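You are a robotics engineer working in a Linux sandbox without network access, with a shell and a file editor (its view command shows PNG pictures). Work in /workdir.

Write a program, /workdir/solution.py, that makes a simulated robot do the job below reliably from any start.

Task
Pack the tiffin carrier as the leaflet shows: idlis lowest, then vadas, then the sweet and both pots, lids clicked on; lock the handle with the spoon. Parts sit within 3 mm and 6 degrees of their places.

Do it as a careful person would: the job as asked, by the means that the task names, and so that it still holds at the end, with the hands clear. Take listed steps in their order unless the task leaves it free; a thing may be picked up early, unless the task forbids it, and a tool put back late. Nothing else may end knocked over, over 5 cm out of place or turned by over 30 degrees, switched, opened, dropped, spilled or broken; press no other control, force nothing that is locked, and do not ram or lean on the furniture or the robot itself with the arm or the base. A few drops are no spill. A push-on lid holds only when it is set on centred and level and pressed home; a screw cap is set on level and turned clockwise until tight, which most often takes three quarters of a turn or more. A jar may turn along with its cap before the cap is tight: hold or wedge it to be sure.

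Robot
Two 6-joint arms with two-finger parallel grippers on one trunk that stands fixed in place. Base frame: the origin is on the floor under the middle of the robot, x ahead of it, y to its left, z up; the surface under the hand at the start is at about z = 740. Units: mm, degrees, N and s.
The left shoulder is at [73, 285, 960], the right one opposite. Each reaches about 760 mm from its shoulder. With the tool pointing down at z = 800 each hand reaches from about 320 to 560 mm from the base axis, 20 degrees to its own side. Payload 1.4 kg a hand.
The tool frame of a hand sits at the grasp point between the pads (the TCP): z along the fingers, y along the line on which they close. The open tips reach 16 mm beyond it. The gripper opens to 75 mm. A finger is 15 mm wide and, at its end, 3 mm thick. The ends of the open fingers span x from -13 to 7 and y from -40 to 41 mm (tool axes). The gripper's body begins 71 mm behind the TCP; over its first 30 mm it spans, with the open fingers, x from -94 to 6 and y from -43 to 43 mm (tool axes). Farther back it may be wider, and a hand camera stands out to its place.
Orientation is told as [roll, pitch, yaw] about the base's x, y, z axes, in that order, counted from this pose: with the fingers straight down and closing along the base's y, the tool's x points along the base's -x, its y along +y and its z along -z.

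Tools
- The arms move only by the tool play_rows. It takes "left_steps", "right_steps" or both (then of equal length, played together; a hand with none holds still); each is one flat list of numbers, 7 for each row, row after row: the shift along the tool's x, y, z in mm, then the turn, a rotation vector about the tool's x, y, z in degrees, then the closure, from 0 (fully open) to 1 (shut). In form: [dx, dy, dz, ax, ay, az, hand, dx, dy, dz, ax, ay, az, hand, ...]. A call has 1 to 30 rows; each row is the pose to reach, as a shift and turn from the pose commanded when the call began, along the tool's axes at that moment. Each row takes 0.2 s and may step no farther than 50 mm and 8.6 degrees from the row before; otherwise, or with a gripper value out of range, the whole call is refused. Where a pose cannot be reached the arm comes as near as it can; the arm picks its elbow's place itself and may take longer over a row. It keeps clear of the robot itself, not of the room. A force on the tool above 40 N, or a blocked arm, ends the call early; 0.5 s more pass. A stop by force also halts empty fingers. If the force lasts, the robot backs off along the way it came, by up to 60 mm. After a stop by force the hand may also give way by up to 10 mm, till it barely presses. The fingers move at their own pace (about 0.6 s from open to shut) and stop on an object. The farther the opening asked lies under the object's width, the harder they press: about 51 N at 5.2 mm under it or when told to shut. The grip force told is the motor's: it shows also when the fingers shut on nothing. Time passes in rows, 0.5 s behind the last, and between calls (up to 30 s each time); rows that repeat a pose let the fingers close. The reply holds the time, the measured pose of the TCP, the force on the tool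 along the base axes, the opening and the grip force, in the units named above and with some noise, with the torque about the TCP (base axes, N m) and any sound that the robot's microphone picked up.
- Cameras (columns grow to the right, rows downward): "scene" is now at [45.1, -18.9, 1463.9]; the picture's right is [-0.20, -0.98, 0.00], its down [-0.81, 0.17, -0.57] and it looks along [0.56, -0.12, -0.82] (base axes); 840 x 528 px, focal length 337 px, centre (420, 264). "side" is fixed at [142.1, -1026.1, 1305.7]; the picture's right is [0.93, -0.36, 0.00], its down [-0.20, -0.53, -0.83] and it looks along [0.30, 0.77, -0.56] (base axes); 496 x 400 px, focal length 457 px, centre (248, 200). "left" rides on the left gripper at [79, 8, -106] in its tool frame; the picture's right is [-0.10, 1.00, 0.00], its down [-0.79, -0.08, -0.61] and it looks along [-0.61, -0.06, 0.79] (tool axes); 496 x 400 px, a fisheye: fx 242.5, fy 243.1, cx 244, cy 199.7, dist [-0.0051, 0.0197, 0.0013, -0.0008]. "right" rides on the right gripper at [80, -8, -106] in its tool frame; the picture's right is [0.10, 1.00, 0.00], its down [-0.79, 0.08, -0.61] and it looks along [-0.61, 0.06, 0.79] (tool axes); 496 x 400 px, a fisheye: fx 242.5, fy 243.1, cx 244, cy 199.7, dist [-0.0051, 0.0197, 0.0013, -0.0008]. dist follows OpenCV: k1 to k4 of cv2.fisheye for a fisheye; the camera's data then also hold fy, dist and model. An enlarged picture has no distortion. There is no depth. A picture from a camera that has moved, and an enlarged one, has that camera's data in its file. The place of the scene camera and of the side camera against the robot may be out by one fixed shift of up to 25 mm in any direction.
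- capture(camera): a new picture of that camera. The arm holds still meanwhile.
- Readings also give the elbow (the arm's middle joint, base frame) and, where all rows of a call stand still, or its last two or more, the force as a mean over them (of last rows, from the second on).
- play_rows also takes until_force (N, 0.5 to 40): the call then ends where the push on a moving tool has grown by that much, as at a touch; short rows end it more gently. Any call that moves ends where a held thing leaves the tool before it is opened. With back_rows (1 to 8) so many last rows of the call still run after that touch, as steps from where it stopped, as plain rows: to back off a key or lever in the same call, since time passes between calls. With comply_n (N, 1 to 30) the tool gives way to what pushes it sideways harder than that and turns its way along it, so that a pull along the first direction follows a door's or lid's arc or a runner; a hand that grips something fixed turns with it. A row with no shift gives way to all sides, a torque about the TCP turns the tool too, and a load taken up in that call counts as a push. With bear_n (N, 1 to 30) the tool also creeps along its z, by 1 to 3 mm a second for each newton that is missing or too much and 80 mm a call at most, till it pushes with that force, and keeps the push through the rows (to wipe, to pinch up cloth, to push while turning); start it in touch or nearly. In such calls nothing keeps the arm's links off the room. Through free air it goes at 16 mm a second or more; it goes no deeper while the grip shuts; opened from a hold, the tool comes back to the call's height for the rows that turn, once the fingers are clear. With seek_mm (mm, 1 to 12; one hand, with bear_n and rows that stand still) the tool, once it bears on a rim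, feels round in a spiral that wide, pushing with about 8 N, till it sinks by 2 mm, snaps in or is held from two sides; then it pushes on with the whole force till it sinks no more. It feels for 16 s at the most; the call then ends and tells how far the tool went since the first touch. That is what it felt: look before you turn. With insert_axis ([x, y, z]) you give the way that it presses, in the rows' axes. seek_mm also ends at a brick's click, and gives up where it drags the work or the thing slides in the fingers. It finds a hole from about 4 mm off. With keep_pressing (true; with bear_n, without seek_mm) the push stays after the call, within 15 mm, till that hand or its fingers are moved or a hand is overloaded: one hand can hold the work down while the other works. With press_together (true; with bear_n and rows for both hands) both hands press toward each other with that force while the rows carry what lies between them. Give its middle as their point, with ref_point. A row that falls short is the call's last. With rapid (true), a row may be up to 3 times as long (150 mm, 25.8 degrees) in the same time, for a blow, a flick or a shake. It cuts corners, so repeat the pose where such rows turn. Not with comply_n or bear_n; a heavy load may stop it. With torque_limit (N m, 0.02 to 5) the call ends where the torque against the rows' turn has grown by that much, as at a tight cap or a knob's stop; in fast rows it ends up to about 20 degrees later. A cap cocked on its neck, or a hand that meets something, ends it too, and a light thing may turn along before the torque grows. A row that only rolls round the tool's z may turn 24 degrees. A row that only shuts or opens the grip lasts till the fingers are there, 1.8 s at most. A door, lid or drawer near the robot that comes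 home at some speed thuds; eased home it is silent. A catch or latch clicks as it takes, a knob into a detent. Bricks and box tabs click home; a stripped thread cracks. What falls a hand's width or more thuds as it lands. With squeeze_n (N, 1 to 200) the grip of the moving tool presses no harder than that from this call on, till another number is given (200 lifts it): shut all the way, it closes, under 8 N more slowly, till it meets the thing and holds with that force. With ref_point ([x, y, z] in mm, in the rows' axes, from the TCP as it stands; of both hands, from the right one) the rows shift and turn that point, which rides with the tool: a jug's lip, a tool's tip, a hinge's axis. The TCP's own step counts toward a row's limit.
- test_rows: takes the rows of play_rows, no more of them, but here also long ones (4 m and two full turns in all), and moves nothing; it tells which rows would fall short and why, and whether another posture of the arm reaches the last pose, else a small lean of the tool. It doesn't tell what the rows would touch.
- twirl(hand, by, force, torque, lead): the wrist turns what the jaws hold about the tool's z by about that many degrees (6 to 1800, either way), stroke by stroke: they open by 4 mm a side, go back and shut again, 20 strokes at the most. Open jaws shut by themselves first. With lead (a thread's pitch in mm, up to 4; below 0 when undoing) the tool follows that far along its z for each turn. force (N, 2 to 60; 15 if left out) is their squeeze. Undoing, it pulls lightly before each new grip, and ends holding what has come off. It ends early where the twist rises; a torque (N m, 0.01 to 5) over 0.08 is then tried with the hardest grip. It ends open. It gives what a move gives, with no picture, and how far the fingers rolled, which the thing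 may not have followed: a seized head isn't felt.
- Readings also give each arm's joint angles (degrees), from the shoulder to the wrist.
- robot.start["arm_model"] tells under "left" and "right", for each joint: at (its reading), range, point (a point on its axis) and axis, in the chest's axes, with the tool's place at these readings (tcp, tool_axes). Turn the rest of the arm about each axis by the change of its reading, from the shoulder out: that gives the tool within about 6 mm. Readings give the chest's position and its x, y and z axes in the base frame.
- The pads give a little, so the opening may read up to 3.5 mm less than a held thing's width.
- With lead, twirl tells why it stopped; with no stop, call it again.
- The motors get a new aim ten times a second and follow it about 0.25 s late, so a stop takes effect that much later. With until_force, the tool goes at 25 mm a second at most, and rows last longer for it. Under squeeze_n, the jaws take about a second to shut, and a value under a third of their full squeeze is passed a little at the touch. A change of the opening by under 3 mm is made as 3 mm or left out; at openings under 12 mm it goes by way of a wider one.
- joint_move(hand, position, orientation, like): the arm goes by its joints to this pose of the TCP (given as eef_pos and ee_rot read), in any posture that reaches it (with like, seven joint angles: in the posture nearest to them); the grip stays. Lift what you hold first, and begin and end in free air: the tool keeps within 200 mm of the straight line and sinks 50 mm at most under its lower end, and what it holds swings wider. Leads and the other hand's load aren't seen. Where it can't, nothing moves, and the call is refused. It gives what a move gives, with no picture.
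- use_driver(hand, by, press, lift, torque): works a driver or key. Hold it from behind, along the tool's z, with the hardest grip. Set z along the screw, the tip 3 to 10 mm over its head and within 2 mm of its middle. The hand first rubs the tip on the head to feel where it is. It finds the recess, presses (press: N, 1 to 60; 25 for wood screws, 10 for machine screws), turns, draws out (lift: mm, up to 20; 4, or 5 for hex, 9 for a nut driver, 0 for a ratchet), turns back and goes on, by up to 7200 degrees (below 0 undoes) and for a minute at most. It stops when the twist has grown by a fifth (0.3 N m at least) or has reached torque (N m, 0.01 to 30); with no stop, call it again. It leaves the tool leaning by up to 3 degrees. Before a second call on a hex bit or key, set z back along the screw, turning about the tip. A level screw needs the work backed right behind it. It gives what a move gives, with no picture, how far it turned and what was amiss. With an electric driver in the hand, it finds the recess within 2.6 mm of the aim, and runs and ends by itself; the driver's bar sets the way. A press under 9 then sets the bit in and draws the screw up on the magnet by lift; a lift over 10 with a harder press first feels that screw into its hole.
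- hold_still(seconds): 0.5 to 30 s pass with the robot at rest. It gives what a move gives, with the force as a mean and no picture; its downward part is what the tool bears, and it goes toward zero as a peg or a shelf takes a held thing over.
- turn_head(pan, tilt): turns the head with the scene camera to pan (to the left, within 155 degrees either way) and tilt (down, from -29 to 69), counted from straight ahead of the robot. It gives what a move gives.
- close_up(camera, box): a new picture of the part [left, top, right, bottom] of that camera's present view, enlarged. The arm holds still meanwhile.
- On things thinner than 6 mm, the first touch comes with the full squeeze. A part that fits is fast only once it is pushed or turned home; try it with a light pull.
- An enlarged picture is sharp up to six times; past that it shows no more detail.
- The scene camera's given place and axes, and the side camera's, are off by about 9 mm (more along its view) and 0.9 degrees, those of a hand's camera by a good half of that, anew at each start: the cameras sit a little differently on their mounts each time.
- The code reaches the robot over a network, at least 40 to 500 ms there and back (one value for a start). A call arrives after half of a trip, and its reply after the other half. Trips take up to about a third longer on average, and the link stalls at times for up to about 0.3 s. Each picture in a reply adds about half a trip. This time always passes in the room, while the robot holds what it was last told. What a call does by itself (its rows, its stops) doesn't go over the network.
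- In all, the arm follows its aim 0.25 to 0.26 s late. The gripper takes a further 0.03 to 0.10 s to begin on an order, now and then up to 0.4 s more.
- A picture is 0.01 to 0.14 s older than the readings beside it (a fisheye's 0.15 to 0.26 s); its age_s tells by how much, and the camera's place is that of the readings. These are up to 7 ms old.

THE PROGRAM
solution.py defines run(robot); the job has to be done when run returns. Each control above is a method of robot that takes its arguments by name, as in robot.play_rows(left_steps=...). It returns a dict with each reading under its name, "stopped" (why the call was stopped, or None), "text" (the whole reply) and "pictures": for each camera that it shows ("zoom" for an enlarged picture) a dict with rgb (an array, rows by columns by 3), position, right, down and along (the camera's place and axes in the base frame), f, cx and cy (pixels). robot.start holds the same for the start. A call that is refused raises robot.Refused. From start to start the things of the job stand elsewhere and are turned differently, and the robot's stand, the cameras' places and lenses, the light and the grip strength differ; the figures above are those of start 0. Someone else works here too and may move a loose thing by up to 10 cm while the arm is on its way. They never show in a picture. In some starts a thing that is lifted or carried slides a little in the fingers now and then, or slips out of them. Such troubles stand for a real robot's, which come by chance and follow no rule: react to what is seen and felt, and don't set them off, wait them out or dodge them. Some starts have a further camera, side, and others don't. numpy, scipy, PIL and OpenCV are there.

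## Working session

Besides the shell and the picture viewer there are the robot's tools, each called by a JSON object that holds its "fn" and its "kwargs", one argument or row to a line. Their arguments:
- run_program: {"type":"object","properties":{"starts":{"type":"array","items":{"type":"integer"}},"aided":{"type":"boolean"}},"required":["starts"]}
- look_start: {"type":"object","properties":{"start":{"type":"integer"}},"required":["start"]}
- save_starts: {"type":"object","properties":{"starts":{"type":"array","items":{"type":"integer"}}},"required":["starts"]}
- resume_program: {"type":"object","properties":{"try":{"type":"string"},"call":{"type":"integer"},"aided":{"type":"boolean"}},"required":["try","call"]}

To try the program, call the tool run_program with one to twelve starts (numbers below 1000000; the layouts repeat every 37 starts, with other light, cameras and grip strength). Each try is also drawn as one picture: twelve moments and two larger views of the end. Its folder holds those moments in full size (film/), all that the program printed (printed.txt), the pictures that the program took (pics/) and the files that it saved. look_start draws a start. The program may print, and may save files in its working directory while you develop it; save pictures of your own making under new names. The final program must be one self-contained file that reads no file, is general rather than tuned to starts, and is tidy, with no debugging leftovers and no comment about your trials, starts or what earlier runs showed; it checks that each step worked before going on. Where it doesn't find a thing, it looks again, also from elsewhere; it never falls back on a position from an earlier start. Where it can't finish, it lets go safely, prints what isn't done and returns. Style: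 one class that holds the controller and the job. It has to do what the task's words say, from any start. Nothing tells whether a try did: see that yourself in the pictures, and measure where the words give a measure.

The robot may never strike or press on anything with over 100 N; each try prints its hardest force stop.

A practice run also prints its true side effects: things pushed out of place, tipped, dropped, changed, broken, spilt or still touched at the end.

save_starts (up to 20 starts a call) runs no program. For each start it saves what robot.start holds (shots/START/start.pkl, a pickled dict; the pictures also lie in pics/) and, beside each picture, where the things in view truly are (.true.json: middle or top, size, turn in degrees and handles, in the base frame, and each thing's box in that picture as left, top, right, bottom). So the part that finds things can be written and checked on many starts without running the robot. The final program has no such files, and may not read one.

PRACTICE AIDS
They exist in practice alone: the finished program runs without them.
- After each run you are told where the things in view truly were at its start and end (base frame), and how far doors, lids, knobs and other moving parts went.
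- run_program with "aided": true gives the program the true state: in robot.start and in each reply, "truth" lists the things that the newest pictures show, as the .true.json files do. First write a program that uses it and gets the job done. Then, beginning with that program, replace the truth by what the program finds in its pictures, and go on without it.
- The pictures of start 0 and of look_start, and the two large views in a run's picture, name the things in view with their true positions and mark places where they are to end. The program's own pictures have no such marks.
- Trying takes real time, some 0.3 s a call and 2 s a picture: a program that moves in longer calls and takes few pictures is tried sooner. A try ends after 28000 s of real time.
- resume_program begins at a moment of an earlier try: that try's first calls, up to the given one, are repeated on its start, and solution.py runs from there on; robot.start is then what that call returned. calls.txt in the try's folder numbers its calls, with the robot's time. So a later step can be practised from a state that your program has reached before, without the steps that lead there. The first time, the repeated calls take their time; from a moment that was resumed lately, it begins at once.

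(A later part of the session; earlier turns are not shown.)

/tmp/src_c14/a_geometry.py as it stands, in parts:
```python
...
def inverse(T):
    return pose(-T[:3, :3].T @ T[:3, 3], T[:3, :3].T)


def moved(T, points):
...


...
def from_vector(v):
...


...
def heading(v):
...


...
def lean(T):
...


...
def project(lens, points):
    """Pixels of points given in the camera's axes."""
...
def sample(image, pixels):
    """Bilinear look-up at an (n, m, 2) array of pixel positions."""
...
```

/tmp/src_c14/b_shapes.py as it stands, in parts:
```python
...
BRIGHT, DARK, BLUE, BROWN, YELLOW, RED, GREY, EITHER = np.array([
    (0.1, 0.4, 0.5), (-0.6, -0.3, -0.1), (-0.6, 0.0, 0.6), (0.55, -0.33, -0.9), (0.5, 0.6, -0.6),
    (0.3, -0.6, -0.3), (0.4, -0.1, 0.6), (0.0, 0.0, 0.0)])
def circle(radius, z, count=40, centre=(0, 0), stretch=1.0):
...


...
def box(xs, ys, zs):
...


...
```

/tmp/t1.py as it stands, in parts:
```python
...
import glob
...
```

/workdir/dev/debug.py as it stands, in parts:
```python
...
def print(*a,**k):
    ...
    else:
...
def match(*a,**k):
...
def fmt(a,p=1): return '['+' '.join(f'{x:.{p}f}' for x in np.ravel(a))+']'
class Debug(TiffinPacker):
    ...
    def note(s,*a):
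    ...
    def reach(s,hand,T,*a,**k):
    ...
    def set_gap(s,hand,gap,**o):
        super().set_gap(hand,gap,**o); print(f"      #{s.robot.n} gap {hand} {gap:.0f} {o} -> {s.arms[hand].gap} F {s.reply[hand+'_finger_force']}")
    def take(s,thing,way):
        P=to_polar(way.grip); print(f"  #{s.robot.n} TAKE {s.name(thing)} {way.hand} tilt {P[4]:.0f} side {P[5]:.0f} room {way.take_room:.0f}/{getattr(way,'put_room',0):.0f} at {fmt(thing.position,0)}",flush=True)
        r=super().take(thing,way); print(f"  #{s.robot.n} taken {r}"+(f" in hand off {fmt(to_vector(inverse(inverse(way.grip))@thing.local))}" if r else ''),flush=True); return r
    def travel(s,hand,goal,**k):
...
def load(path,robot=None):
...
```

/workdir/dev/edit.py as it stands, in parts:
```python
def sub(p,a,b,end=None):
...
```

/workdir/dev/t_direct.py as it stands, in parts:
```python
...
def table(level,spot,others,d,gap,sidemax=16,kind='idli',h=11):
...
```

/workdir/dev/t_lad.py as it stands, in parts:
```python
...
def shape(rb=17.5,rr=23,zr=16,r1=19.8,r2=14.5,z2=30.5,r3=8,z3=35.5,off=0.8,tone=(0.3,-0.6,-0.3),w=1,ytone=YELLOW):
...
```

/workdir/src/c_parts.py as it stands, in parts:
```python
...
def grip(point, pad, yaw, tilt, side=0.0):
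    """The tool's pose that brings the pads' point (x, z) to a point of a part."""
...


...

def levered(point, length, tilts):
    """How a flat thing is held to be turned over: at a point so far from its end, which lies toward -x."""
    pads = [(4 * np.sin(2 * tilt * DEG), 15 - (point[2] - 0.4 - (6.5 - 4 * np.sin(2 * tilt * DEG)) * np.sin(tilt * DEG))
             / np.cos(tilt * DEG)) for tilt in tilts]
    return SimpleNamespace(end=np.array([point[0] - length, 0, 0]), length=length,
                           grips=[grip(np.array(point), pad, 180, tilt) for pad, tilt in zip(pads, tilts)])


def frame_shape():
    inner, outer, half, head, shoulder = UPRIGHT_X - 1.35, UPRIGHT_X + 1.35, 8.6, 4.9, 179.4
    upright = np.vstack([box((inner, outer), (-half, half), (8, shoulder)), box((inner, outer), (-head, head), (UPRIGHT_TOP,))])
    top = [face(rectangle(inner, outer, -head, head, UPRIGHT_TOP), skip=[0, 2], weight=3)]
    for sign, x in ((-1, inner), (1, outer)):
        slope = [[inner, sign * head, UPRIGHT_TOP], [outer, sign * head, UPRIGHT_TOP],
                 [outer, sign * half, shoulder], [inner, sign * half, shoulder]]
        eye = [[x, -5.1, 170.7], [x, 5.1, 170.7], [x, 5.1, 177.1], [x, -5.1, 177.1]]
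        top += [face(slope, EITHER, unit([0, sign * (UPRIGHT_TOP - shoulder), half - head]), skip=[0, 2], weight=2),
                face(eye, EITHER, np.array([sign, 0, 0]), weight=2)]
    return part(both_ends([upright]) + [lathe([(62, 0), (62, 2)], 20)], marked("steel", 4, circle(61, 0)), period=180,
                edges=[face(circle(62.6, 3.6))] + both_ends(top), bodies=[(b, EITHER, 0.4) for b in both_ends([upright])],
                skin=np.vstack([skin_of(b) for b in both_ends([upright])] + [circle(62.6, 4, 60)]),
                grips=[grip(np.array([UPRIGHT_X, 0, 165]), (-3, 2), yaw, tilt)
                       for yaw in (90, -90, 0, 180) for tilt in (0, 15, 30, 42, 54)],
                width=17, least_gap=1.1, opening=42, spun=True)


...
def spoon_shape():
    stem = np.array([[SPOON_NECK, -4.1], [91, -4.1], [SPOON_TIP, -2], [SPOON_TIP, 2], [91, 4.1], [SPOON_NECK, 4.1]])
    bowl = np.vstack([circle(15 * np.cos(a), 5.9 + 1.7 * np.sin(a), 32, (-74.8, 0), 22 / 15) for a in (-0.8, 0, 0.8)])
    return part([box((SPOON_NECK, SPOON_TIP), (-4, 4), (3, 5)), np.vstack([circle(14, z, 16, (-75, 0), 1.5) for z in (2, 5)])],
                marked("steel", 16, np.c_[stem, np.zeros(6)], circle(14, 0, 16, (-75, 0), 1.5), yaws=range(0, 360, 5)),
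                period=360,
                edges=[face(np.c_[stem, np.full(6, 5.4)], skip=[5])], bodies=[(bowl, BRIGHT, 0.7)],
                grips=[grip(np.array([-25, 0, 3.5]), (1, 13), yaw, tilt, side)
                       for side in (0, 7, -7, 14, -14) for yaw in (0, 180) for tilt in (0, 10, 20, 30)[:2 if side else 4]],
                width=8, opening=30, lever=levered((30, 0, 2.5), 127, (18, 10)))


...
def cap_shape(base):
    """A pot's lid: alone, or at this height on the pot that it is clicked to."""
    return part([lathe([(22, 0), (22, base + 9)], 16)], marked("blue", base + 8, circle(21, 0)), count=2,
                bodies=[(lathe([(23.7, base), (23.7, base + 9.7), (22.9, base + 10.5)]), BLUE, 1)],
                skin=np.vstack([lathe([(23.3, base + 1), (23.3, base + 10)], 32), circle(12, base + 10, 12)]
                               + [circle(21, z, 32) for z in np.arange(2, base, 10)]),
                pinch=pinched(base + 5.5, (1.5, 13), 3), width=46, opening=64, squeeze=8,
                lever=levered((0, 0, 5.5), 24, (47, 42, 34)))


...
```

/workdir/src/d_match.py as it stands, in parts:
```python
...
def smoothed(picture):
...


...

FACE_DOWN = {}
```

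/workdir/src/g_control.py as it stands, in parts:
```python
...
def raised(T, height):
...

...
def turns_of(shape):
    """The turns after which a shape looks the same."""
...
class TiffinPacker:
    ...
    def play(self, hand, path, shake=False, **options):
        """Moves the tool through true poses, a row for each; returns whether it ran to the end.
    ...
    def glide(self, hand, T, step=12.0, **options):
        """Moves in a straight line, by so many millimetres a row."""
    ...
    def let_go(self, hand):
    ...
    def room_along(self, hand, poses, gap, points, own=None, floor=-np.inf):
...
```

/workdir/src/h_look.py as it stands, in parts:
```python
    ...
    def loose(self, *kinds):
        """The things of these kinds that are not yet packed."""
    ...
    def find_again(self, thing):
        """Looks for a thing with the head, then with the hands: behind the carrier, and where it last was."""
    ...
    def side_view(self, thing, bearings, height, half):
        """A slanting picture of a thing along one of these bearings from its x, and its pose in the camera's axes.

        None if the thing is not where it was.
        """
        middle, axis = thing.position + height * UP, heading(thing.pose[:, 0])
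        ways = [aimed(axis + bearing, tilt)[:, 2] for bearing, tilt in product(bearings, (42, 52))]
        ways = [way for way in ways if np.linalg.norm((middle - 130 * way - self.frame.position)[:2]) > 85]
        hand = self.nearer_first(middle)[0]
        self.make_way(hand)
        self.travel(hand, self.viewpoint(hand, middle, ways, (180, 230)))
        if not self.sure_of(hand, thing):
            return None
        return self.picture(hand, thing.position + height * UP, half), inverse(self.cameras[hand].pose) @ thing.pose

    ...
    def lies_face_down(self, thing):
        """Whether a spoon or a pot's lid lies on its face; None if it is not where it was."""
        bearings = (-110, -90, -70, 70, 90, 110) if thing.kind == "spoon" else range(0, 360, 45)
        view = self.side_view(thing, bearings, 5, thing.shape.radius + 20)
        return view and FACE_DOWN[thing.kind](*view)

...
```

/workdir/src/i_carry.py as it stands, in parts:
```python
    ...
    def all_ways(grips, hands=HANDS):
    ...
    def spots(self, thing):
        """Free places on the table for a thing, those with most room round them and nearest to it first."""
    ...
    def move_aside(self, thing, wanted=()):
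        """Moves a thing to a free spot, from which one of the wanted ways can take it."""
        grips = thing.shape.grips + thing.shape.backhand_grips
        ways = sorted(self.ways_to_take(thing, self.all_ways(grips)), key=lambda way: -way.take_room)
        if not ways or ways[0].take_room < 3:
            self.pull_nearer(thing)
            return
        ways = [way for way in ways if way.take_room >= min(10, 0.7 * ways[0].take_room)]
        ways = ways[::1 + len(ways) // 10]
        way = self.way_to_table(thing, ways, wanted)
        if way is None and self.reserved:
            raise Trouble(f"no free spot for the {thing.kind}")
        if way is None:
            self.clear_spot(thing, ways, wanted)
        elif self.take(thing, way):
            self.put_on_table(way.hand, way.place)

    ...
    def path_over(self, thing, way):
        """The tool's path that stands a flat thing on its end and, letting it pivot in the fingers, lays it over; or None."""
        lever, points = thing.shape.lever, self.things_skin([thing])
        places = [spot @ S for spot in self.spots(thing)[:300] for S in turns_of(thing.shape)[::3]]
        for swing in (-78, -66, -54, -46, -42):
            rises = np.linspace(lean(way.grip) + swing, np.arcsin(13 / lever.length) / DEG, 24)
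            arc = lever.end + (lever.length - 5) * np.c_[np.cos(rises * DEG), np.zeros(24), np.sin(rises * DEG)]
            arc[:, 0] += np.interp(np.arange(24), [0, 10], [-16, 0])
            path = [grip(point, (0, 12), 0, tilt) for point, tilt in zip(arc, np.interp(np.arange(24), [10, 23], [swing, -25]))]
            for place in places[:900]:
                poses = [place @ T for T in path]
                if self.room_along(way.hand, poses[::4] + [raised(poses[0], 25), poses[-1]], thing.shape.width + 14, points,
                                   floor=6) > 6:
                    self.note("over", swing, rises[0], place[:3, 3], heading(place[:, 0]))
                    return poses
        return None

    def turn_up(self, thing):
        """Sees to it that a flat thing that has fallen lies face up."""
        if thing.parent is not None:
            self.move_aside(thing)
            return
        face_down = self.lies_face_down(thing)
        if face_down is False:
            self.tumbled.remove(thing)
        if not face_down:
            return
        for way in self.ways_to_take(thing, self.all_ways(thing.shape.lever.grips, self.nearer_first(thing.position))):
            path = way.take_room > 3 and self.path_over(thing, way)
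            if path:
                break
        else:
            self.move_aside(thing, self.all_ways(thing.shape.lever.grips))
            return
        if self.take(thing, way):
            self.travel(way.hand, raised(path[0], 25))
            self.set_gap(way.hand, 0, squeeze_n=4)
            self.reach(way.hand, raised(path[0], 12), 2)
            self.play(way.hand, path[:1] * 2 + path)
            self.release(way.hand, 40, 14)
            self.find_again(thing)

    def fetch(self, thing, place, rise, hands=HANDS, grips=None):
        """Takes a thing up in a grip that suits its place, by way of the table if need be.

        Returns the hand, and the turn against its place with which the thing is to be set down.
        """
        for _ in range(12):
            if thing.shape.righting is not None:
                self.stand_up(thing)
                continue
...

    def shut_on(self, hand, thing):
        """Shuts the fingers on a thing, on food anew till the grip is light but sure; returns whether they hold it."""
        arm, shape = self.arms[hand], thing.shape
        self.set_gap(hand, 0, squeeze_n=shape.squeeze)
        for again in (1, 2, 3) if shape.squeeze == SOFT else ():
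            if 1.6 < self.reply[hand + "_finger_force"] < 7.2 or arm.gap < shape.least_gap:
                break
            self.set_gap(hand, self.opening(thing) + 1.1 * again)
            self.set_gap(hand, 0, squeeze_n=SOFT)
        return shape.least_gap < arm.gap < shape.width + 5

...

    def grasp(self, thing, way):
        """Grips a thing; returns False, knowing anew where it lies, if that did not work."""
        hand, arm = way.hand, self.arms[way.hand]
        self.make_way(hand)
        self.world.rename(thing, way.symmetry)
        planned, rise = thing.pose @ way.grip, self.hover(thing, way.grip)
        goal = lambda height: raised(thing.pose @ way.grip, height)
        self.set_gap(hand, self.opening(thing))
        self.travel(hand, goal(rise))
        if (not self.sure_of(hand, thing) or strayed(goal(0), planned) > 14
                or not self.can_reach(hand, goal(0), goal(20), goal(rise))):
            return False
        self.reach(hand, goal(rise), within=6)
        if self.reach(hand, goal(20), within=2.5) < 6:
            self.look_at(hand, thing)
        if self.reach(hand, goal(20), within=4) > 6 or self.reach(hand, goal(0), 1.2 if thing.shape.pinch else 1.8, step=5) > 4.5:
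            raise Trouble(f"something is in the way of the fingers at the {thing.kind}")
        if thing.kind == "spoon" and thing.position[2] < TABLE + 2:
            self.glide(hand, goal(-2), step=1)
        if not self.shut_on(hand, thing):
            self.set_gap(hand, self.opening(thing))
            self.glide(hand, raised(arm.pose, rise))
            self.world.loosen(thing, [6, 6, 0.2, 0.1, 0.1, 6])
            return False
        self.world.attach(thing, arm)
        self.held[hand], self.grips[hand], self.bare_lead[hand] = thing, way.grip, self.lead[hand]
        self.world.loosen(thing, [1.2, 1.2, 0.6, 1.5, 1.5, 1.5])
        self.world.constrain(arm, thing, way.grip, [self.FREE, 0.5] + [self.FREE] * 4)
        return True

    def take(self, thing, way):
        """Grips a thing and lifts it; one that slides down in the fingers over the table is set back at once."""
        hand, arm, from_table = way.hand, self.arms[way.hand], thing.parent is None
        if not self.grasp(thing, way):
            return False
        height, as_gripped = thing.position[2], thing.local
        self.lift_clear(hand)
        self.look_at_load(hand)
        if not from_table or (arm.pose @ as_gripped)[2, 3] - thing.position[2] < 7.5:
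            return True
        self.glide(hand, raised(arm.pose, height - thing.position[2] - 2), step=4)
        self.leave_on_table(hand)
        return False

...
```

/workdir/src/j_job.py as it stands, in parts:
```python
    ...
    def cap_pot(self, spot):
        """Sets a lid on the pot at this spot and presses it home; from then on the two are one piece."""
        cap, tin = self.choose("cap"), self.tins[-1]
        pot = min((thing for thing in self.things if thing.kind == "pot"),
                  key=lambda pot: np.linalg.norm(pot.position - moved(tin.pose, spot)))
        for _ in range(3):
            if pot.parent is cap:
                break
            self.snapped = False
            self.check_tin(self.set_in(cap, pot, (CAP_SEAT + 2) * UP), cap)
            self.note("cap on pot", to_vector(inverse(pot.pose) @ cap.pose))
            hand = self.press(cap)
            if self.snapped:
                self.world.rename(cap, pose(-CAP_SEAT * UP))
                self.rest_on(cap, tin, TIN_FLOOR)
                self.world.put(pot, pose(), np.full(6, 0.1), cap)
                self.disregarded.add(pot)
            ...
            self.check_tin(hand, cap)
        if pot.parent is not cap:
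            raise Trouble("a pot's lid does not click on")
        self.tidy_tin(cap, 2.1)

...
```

View /tmp/m.png

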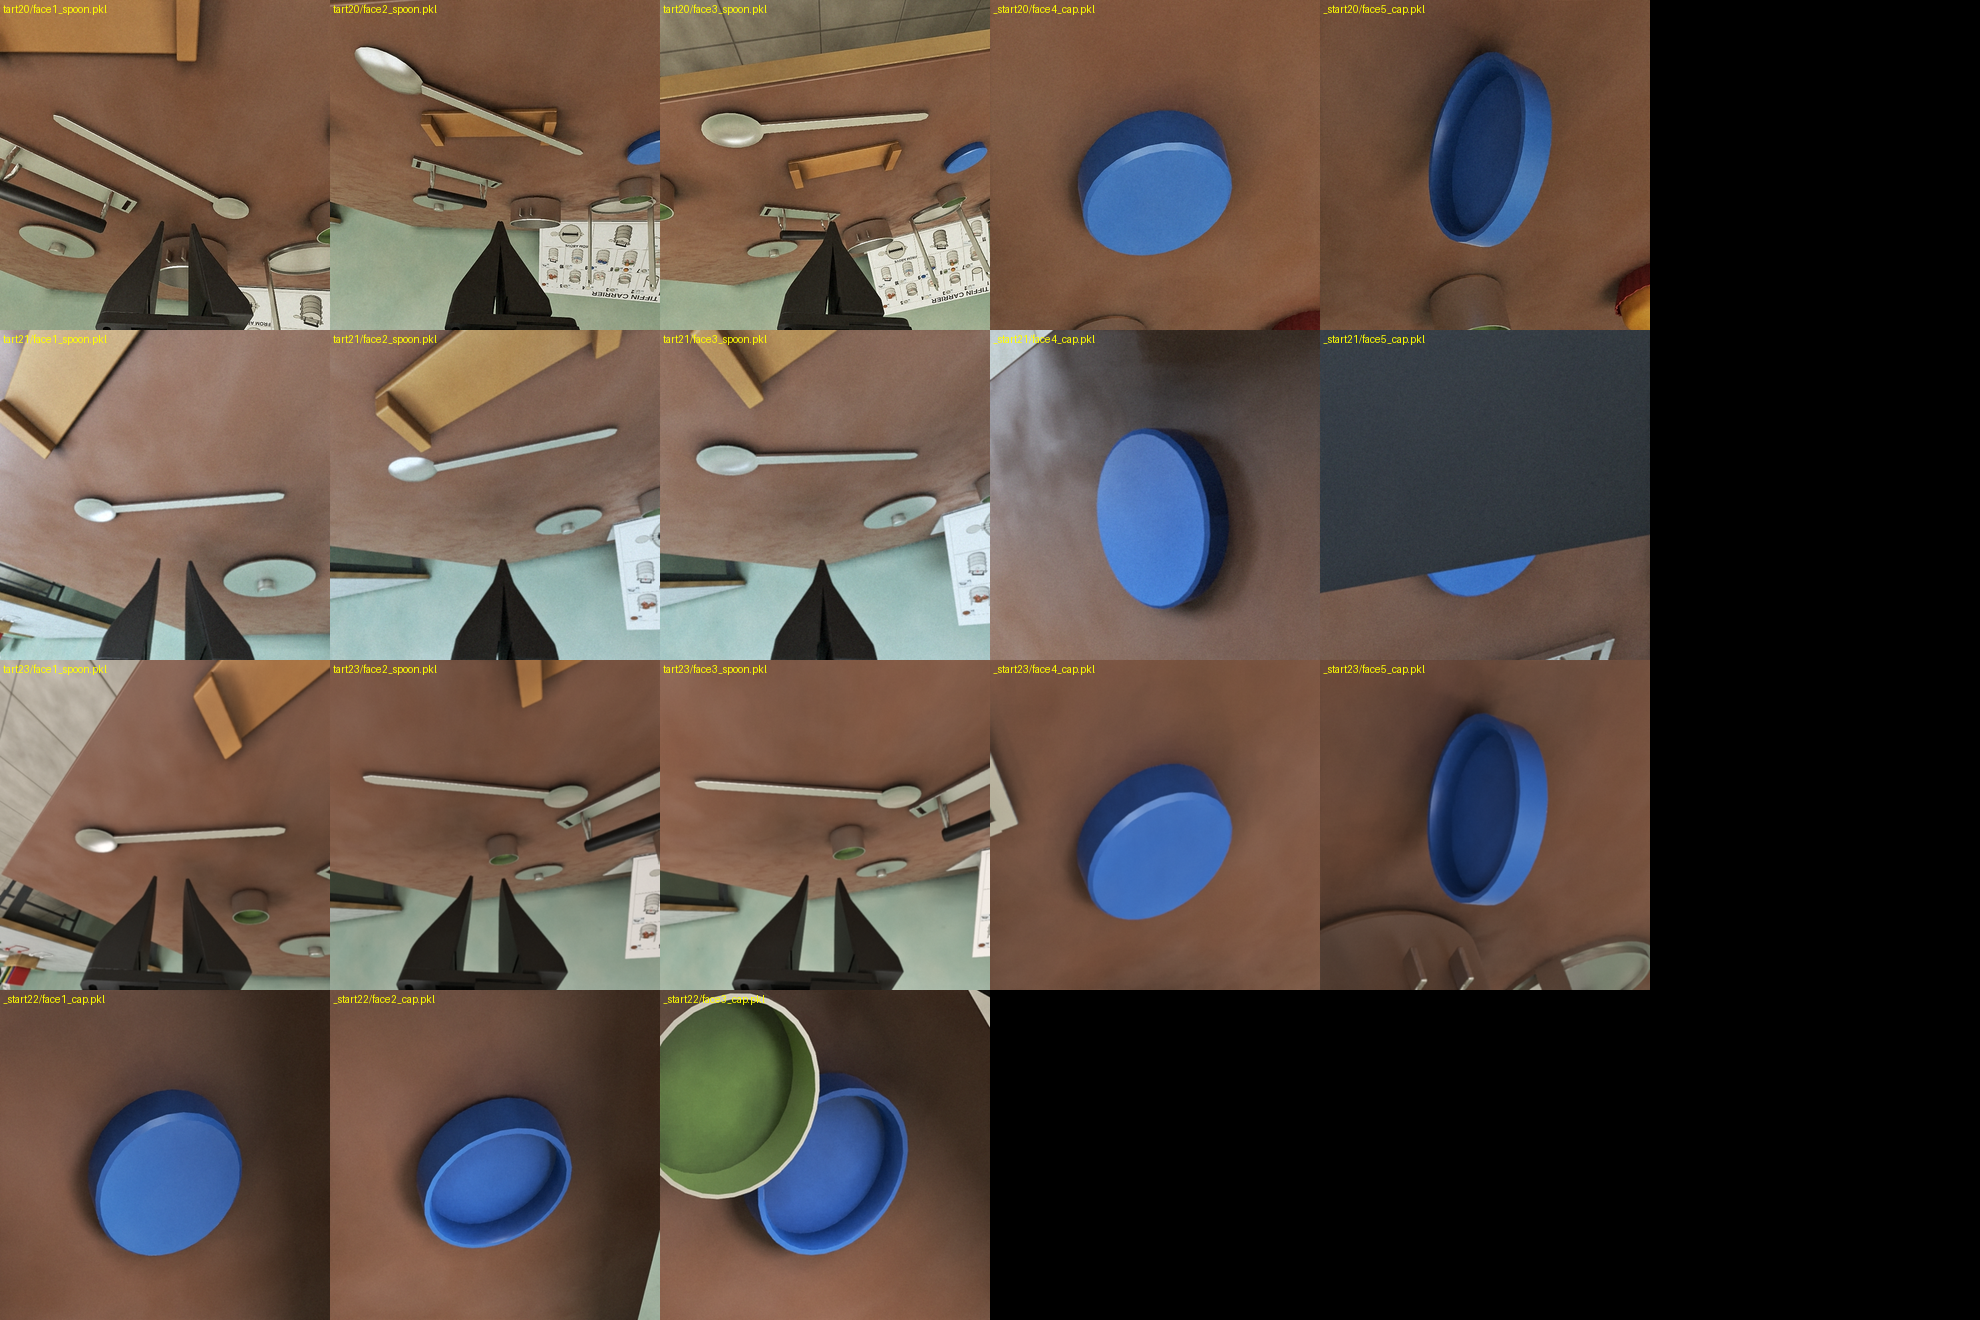

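```bash
cd /workdir && grep -n -A16 "#196 TAKE" runs/043_start21/log.txt | cut -c1-190; sed -n '/^# -.*gripper/,$p' src/b_shapes.py | head -70; cat > /tmp/t2.py <<'E'
exec(open('/workdir/dev/debug.py').read())
import glob
down={'043_start20/face2','043_start21/face2','043_start22/face2','043_start22/face3'}
def body(b,g=0.35): return SimpleNamespace(edges=np.zeros((0,16)),bodies=[(b,BRIGHT,1)],growth=g,off_tone=0.0)
stem=body(box((SPOON_NECK,91),(-4.1,4.1),(3.2,5.4)))
bowl=body(SHAPES['spoon'].bodies[0][0],0.6)
for f in sorted(glob.glob('/workdir/runs/04[23]*/face*.pkl'),key=lambda f:f[-7:]+f):
    k,l,T=pickle.load(open(f,'rb')); l=smoothed(l); name=f[14:31]
    eye=inverse(T)[:3,3]; el=np.degrees(np.arctan2(eye[2],abs(eye[1])))
    if k=='spoon':
        a=match(l,stem,T,np.diag([0.3,1.5,1.5,0.1,1,1])**2,())
        T1=T@from_vector(a.change)
        b=match(l,bowl,T1,np.diag([3,0.05,3,0.05,0.05,0.05])**2,())
        print(name,name in down,f'el {el:.0f} stem {a.score:.2f}',fmt(a.change),f'bowl {b.score:.2f}',fmt(b.change[[0,2]]))
    else:
        v=sample(l['image'],project(l,moved(T,np.vstack([circle(r,10.5,4*r) for r in range(4,20,2)])))[None])[0]
        v=v[v[:,2]>1.5*v[:,0]]; b=v.sum(1)
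        print(name,name in down,len(v),fmt(np.percentile(b,[3,10,25,50,75,90])/np.percentile(b,75),2))
E
python /tmp/t2.py
```

```text
384:  #196 TAKE cap1 right tilt -24 side 0 room 10/15 at [232 -338 740]
385-      #197 gap right 64 {} -> 63.2 F 0.1
386-      #198 travel right to [-11 180 -173 41 -24 -0] miss 1.9
387-      ~199 r cap1 ok1 sc 0.89 sh 1.00 su 4 ch [-2.5 1.2 0.7 0.1 0.3 0.1] pr [1.7 1.1 0.9]
388-      #200 reach right 7.4>0.8 in 1 off [0.4 0.4 -0.9] lead [0.2 -0.1 0.1 0.1 0.0 -0.0] F [-0.7 -1.0 0.1]
389-      ~201 r cap1 ok1 sc 0.83 sh 1.00 su 3 ch [-0.0 0.3 0.4 -0.0 -0.0 0.0] pr [0.6 0.3 0.8]
390-      #204 reach right 12.3>11.2 in 3 off [-0.7 3.2 -17.5] lead [0.2 -0.1 0.1 0.1 0.0 -0.0] F [-0.4 3.7 18.8]
391-   TROUBLE something is in the way of the fingers at the cap @ extra/turn_up/move_aside/take/take/grasp
392-   TROUBLE something is in the way of the fingers at the cap
393-  #204 RECOVER 3
394-   TRUE in frame: frame[0.0 0.0 93.0]y0t0
395-      #207 travel right to [-85 255 50 0 16 0] miss 3.2
396-   #209 NOTE sighting frame False 0.58 0.9777997 [601.58 -18.15 733.33] -88.34
397-   #210 NOTE sighting frame False 0.52 0.96796626 [401.39 -207.75 730.90] 43.70
398-   #211 NOTE sighting frame False 0.44 0.9678974 [679.44 224.38 734.01] -65.52
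399-   #212 NOTE sighting frame False 0.26 0.9345412 [592.68 -581.97 734.68] 44.85
400-   #213 NOTE sighting frame False 0.80 0.8818363 [553.46 -265.62 740.28] 21.91
# ---------------------------------------------------------------- the gripper, in the tool's axes
# One finger is given with its pad at y = 0; the other is its mirror image.

FINGER_SECTIONS = [box((back, 6.5), (0, thick), (z,)) for z, back, thick in (
    (15, -5.4, 2.8), (-11.6, -28.8, 7.6), (-26, -41, 13.6), (-40, -57, 19.5), (-50, -95, 22.5), (-68, -95, 24))]
FINGER = [np.vstack(pair) for pair in zip(FINGER_SECTIONS, FINGER_SECTIONS[1:])]
PALM = [box((-94, 6), (-43, 43), (-68, -84)), box((-94, -72), (-20, 20), (-83, -105)),
        np.vstack([circle(29, z, 12, (-44, 0)) for z in (-83, -205)])]
CAMERA_ARM = [box((-16, 75), (-12, 12), (-125, -108)), box((68, 106), (-22, 22), (-136, -98))]
FINGER_PLANES, PALM_PLANES = (np.array([planes_of(solid) for solid in solids]) for solids in (FINGER, PALM))
MIRROR = np.array([1, -1, 1])


def gripper_planes(gap):
    finger = moved_planes(pose((0, gap / 2, 0)), FINGER_PLANES)
    return np.concatenate([finger, finger * np.r_[MIRROR, 1], PALM_PLANES])


def gripper_corners(gap):
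    finger = np.vstack(FINGER_SECTIONS) + [0, gap / 2, 0]
    return np.vstack([finger, finger * MIRROR] + PALM + CAMERA_ARM)


def finger_outline(gap):
    """The edges of the fingers that their own camera sees sharply."""
    tip, knee, root = [5.25, 2.79, 14.04], [5.31, 7.64, -13.2], [5.19, 22.3, -48.17]
    pad, corner, back = [4.47, 0.25, 14.84], [-8.26, -0.28, 11.44], [-42.4, 1.54, -26.94]
    rows = np.array([np.r_[a, b, outward, 0, 0, 0, DARK, 1] for a, b, outward in (
        (tip, knee, (0, 1, 0)), (knee, root, (0, 1, 0)), (pad, corner, (0, -1, 0)), (corner, back, (0, -1, 0)),
        (tip, pad, UP))])
    rows[:, [1, 4]] += gap / 2
    return SimpleNamespace(edges=np.vstack([rows, rows * np.r_[np.tile(MIRROR, 4), 1, 1, 1, 1]]), bodies=[],
                           growth=0.1, off_tone=0.0)


class DistanceField:
    """How far points are from a set of convex solids, up to a range."""
    RANGE = 40.0

    def __init__(self, solids, step):
        corners = np.vstack(solids)
        self.low, self.high, self.step = corners.min(0) - self.RANGE, corners.max(0) + self.RANGE, step
        grid = np.stack(np.meshgrid(*map(np.arange, self.low, self.high + step, [step] * 3), indexing="ij"), -1)
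        planes = np.array([planes_of(solid) for solid in solids])
        flat = np.array([(planes[..., :3] @ layer.reshape(-1, 3).T + planes[..., 3:]).max(1).min(0)
                         for layer in grid]).reshape(grid.shape[:3])
        self.values = np.where(flat > 0, np.maximum(flat, (ndimage.distance_transform_edt(flat > 0) - 1) * step), flat)

    def nearest(self, points):
        points = points[((points > self.low) & (points < self.high)).all(1)]
        return ndimage.map_coordinates(self.values, ((points - self.low) / self.step).T, order=1).min(initial=self.RANGE)


GRIPPER_SKIN = np.vstack([skin_of(solid, 12) for solid in PALM + CAMERA_ARM + [
    np.vstack(FINGER_SECTIONS[::3]) * [1, side, 1] + [0, side * FULL_GAP / 4, 0] for side in (-1, 1)]])
BALL = unit([point for point in box(*[np.linspace(-1, 1, 5)] * 3) if np.abs(point).max() == 1])
FORK_GAP = 13.0  # the opening at which both fingertips push a cake
FORK = np.array([(skin_of(FINGER[0], 1.2) + [0, FORK_GAP / 2, 0]) * side for side in (1, MIRROR)])
FINGERTIP = (3.5, 15)  # x and z of the point with which shut fingers press
042_start20/face2 False 352 [0.97 0.97 0.98 0.99 1.00 1.01]
042_start21/face2 False 352 [0.91 0.93 0.94 0.97 1.00 1.02]
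042_start22/face1 False 352 [0.87 0.89 0.93 0.97 1.00 1.03]
042_start23/face2 False 352 [0.97 0.97 0.98 0.99 1.00 1.01]
043_start20/face4 False 352 [0.97 0.97 0.98 0.99 1.00 1.01]
043_start20/face5 False 340 [0.41 0.45 0.50 0.90 1.00 1.06]
043_start21/face4 False 352 [0.92 0.93 0.95 0.97 1.00 1.02]
043_start21/face5 False 53 [0.51 0.69 0.98 0.99 1.00 1.01]
043_start22/face1 False 352 [0.87 0.90 0.93 0.97 1.00 1.03]
043_start22/face2 True 352 [0.37 0.47 0.62 0.86 1.00 1.05]
043_start22/face3 True 345 [0.38 0.49 0.71 0.92 1.00 1.03]
043_start23/face4 False 352 [0.97 0.98 0.98 0.99 1.00 1.01]
043_start23/face5 False 341 [0.40 0.43 0.48 0.92 1.00 1.05]
042_start20/face1 False el 51 stem 0.92 [0.0 1.0 -0.0 -0.0 0.2 0.1] bowl 0.94 [-0.8 -1.0]
042_start21/face1 False el 51 stem 0.93 [-0.0 -0.7 0.4 0.0 0.3 -0.1] bowl 0.92 [-0.4 -1.3]
042_start23/face1 False el 51 stem 0.93 [-0.0 -0.7 0.3 0.0 0.2 -0.1] bowl 0.90 [-0.6 -1.2]
043_start20/face1 False el 51 stem 0.92 [-0.0 0.9 0.2 -0.0 0.3 0.2] bowl 0.93 [-0.4 -0.9]
043_start20/face2 True el 42 stem 0.77 [0.0 -0.1 0.2 0.0 -0.4 -0.6] bowl 0.58 [0.8 -2.3]
043_start20/face3 False el 51 stem 0.92 [0.0 -0.7 0.4 0.0 -0.2 0.2] bowl 0.93 [-0.3 -1.2]
043_start21/face1 False el 51 stem 0.93 [0.0 -0.5 0.3 0.0 0.1 -0.1] bowl 0.92 [-1.3 -1.2]
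043_start21/face2 True el 39 stem 0.93 [-0.0 0.7 -0.6 0.0 -0.2 -0.1] bowl 0.80 [1.1 -4.1]
043_start21/face3 False el 41 stem 0.92 [0.0 -1.0 0.4 0.0 0.0 -0.0] bowl 0.93 [0.0 -1.3]
043_start23/face1 False el 51 stem 0.93 [-0.0 -0.7 0.2 0.0 0.3 -0.1] bowl 0.91 [-0.6 -1.2]
043_start23/face2 False el 41 stem 0.91 [-0.0 0.9 0.3 -0.0 0.2 0.2] bowl 0.91 [-0.7 -1.1]
043_start23/face3 False el 40 stem 0.92 [-0.0 1.0 0.2 -0.0 0.2 0.2] bowl 0.92 [-0.8 -1.1]
```

```bash
cd /workdir && python - <<'E'
s=open('/workdir/src/d_match.py').read()
s=s[:s.index('FACE_DOWN = {}')]+'''def bowl_is_domed(lens, T):
    """Whether a spoon at T (camera's axes), seen from its side, has the rim of its bowl below its stem."""
    stem, bowl = (SimpleNamespace(edges=np.zeros((0, 16)), bodies=[(body, BRIGHT, 1)], growth=0.4, off_tone=0.0)
                  for body in (box((SPOON_NECK, 91), (-4.1, 4.1), (3.2, 5.4)), SHAPES["spoon"].bodies[0][0]))
    fit = match(lens, stem, T, np.diag([0.3, 1.5, 1.5, 0.1, 2, 1]) ** 2, ())
    fit = fit and match(lens, bowl, T @ from_vector(fit.change), np.diag([4, 0.05, 3, 0.05, 0.05, 0.05]) ** 2, ())
    return fit and bool(fit.change[2] < -2.2)


def cap_is_hollow(lens, T):
    """Whether a pot's lid at T (camera's axes) shows its shaded inside instead of its even top."""
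    top = np.vstack([circle(radius, 10.5, 4 * radius) for radius in range(4, 20, 2)])
    colours = sample(lens["image"], project(lens, moved(T, top))[None])[0]
    dark, light = np.percentile(colours.sum(1), [10, 75])
    return bool(dark < 0.7 * light) if (colours[:, 2] > 1.3 * colours[:, 0]).mean() > 0.93 else None


FACE_DOWN = {"spoon": bowl_is_domed, "cap": cap_is_hollow}
'''
open('/workdir/src/d_match.py','w').write(s)
exec(open('/workdir/dev/edit.py').read())
sub('c','''def levered(point, length, tilts):''','''def levered(point, length, tilts, swings, squeeze, press):
    """How a flat thing is turned over: held at a point so far from its end (toward -x), at one of these tilts.

    The hand then swings over to one of the swings, and presses that end so many millimetres on the table.
    """
    pads = [(4, 15 - (point[2] - 0.4 - 2.5 * np.sin(tilt * DEG)) / np.cos(tilt * DEG)) for tilt in tilts]
    return SimpleNamespace(end=np.array([point[0] - length, 0, 0]), length=length, swings=swings, squeeze=squeeze, press=press,
                           grips=[grip(np.array(point), pad, 180, tilt) for pad, tilt in zip(pads, tilts)])


''',end='def frame_shape():')
sub('c','levered((30, 0, 2.5), 127, (18, 10))','levered((30, 0, 2.5), 127, (22, 17), (-79, -74), 40, 5)')
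sub('c','levered((0, 0, 5.5), 24, (47, 42, 34))','levered((0, 0, 5.5), 24, (44, 38), (-42, -38), 2, 12)')
sub('h','''        ways = [way for way in ways if np.linalg.norm((middle - 130 * way - self.frame.position)[:2]) > 85]
''','''        ways = [way for way in ways if np.linalg.norm((middle - 130 * way - self.frame.position)[:2]) > 85
                and (middle - 110 * way)[0] > BODY[0, 0] + 10]
''')
sub('h','''        view = self.side_view(thing, bearings, 5, thing.shape.radius + 20)
''','''        view = self.side_view(thing, bearings, 5, thing.shape.radius + 12)
''')
sub('i','''        places = [spot @ S for spot in self.spots(thing)[:300]''','''        places = [spot @ S for spot in self.spots(thing) for S in turns_of(thing.shape)[::3]]
        for swing in lever.swings:
            rises = np.linspace(lean(way.grip) + swing, np.arcsin(13 / lever.length) / DEG, 14)
            arc = lever.end + lever.length * np.c_[np.cos(rises * DEG), np.zeros(14), np.sin(rises * DEG)]
            arc = np.vstack([np.linspace(arc[0] - [2.5 * lever.press, 0, 0], arc[0], 8), arc[1:]])
            path = [grip(point, (2, 11), 0, tilt) for point, tilt in zip(arc, np.interp(range(21), [10, 20], [swing, -25]))]
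            for place in places[:2500]:
                poses = [place @ T for T in path]
                if self.room_along(way.hand, poses[::4] + [raised(poses[0], 25)], thing.shape.width + 14, points, floor=9) > 9:
                    self.note("over", swing, rises[0], place[:3, 3], heading(place[:, 0]))
                    return poses
        return None

''',end='    def turn_up(self')
sub('i','''        if self.take(thing, way):
            self.travel(way.hand, raised(path[0], 25))''','''        hand, lever = way.hand, thing.shape.lever
        if self.take(thing, way, lever.squeeze):
            self.travel(hand, raised(path[0], 25))
            self.reach(hand, raised(path[0], 8), 2)
            self.let_go(hand)
            depths = np.interp(range(21), [12, 20], [lever.press, 4])
            self.play(hand, path[:1] + [raised(T, -depth) for T, depth in zip(path, depths)])
            self.set_gap(hand, thing.shape.opening)
            self.glide(hand, raised(path[-1], 40), step=6)
            self.find_again(thing)

''',end='    def fetch(self')
sub('i','''    def shut_on(self, hand, thing):''','''    def shut_on(self, hand, thing, squeeze):''')
sub('i','''        self.set_gap(hand, 0, squeeze_n=shape.squeeze)
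        for again in (1, 2, 3) if shape.squeeze == SOFT else ():''','''        self.set_gap(hand, 0, squeeze_n=squeeze)
        for again in (1, 2, 3) if squeeze == SOFT else ():''')
sub('i','''    def grasp(self, thing, way):''','''    def grasp(self, thing, way, squeeze=None):''')
sub('i','''if not self.shut_on(hand, thing):''','''if not self.shut_on(hand, thing, squeeze or thing.shape.squeeze):''')
sub('i','''    def take(self, thing, way):''','''    def take(self, thing, way, squeeze=None):''')
sub('i','''        if not self.grasp(thing, way):
            return False
        height''','''        if not self.grasp(thing, way, squeeze):
            return False
        height''')
sub('j','''        if pot.parent is not cap:
            raise''','''        if pot.parent is not cap:
            self.tumbled.add(cap)
            raise''')
s=open('/workdir/dev/debug.py').read().replace("def take(s,thing,way):","def take(s,thing,way,*a):").replace("super().take(thing,way)","super().take(thing,way,*a)")
open('/workdir/dev/debug.py','w').write(s)
E
cat > dev/x_flip.py <<'E'
def extra(J):
    me=int(os.getcwd().split('start')[-1])
    def tr(name): print('   TRUTH',[(t['centre'],t['yaw'],t['tilt']) for t in J.robot.truth if t['name']==name])
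    n=[0]; real=dict(FACE_DOWN)
    def dump(kind,ans):
        def f(lens,T):
            n[0]+=1; pickle.dump((kind,{k:v for k,v in lens.items() if k!='image'},T),open(f'face{n[0]}_{kind}.pkl','wb')); print('   VIEW',n[0],kind,'says down:',real[kind](lens,T)); tr('tiffin spoon'); return ans
        return f
    for kind in (('cap','spoon') if me in (23,22) else ('cap',)):
        h=min(J.loose(kind),key=lambda t:np.linalg.norm(t.position-[400,-300,740]))
        try:
            if kind=='spoon': J.move_aside(h,J.all_ways(h.shape.lever.grips)); tr('tiffin spoon')
            last=2 if me in (23,22) else 4
            for k in range(last+1):
                FACE_DOWN[kind]=dump(kind,k<last); J.tumbled.add(h); t0=time.time()
                try: J.turn_up(h)
                except Trouble as e: print('   TROUBLE',e); break
                print('   TURNED',kind,k,fmt(h.position),time.time()-t0)
        except Exception: print(traceback.format_exc())
E
cat >> /tmp/t2.py <<'E'
    print('      ->',FACE_DOWN[k](l,T))
E
python /tmp/t2.py | paste - - | cut -c1-28,60-140; python /tmp/t1.py | cut -c1-200;  python dev/go.py until=2 extra=x_flip.py
```

```text
042_start20/face2 False 352 	      -> False
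042_start21/face2 False 352 	      -> False
042_start22/face1 False 352 	      -> False
042_start23/face2 False 352 	      -> False
043_start20/face4 False 352 	      -> False
043_start20/face5 False 340 	      -> True
043_start21/face4 False 352 	      -> False
043_start21/face5 False 53 [      -> None
043_start22/face1 False 352 	      -> False
043_start22/face2 True 352 [      -> True
043_start22/face3 True 345 [      -> True
043_start23/face4 False 352 	      -> False
043_start23/face5 False 341 	      -> True
042_start20/face1 False el 50.2 0.1] bowl 0.94 [-0.8 -1.0]	      -> False
042_start21/face1 False el 50.3 -0.1] bowl 0.92 [-0.4 -1.3]	      -> False
042_start23/face1 False el 50.2 -0.1] bowl 0.90 [-0.6 -1.2]	      -> False
043_start20/face1 False el 50.3 0.2] bowl 0.93 [-0.4 -0.9]	      -> False
043_start20/face2 True el 42.4 -0.6] bowl 0.58 [0.8 -2.3]	      -> True
043_start20/face3 False el 50.2 0.2] bowl 0.93 [-0.3 -1.2]	      -> False
043_start21/face1 False el 5.1 -0.1] bowl 0.92 [-1.3 -1.2]	      -> False
043_start21/face2 True el 390.2 -0.1] bowl 0.80 [1.1 -4.1]	      -> True
043_start21/face3 False el 4.0 -0.0] bowl 0.93 [0.0 -1.3]	      -> False
043_start23/face1 False el 50.3 -0.1] bowl 0.91 [-0.6 -1.2]	      -> False
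043_start23/face2 False el 40.2 0.2] bowl 0.91 [-0.7 -1.1]	      -> False
043_start23/face3 False el 40.2 0.2] bowl 0.92 [-0.8 -1.1]	      -> False
spoon [np.float64(0.4), np.float64(0.4)] [np.float64(67.9), np.float64(79.37)]
[('right', np.float64(5.7)), ('right', np.float64(5.9))]
   #0 NOTE over -79 79.00 [480.00 -420.00 740.00] 90.00
True 0.6842248439788818
['[-2 56 94 22 -80 -108]', '[1 59 87 42 -81 -91]', '[8 55 84 53 -48 -84]', '[4 53 88 45 -27 -91]']
cap [np.float64(0.4), np.float64(0.4)] [np.float64(12.57), np.float64(28.19)]
[('right', np.float64(10.6)), ('right', np.float64(11.9))]
   #0 NOTE over -42 94.00 [360.00 -420.00 740.00] 90.00
True 0.8846480846405029
['[-3 40 127 14 -44 -100]', '[2 40 125 21 -44 -92]', '[1 36 126 23 -33 -94]', '[-1 34 126 24 -27 -96]']
backhand [np.float64(17.33), np.float64(17.05), np.float64(16.95), np.float64(2.37), np.float64(1.68), np.float64(1.1), np.float64(7.39), np.float64(6.72), np.float64(6.19), np.float64(7.39), np.float
spoon [np.float64(0.4), np.float64(0.4)] [np.float64(67.9), np.float64(79.37)]
[('right', np.float64(6.0)), ('right', np.float64(5.9))]
   #0 NOTE over -79 79.00 [360.00 -580.00 740.00] 60.00
True 0.8423519134521484
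['[-30 55 95 36 -78 -86]', '[-27 60 87 56 -77 -69]', '[-20 53 89 52 -44 -74]', '[-24 49 95 42 -23 -82]']
cap [np.float64(0.4), np.float64(0.4)] [np.float64(12.57), np.float64(28.19)]
[('right', np.float64(8.7)), ('right', np.float64(8.7)), ('left', np.float64(8.7))]
   #0 NOTE over -42 94.00 [360.00 -280.00 740.00] -120.00
True 0.86055588722229
['[-16 35 142 -7 42 110]', '[-23 34 141 -0 43 101]', '[-21 29 141 7 33 101]', '[-19 27 140 10 26 103]']
backhand [np.float64(17.33), np.float64(17.05), np.float64(16.95), np.float64(2.37), np.float64(1.68), np.float64(1.1), np.float64(7.39), np.float64(6.72), np.float64(6.19), np.float64(7.39), np.float
```

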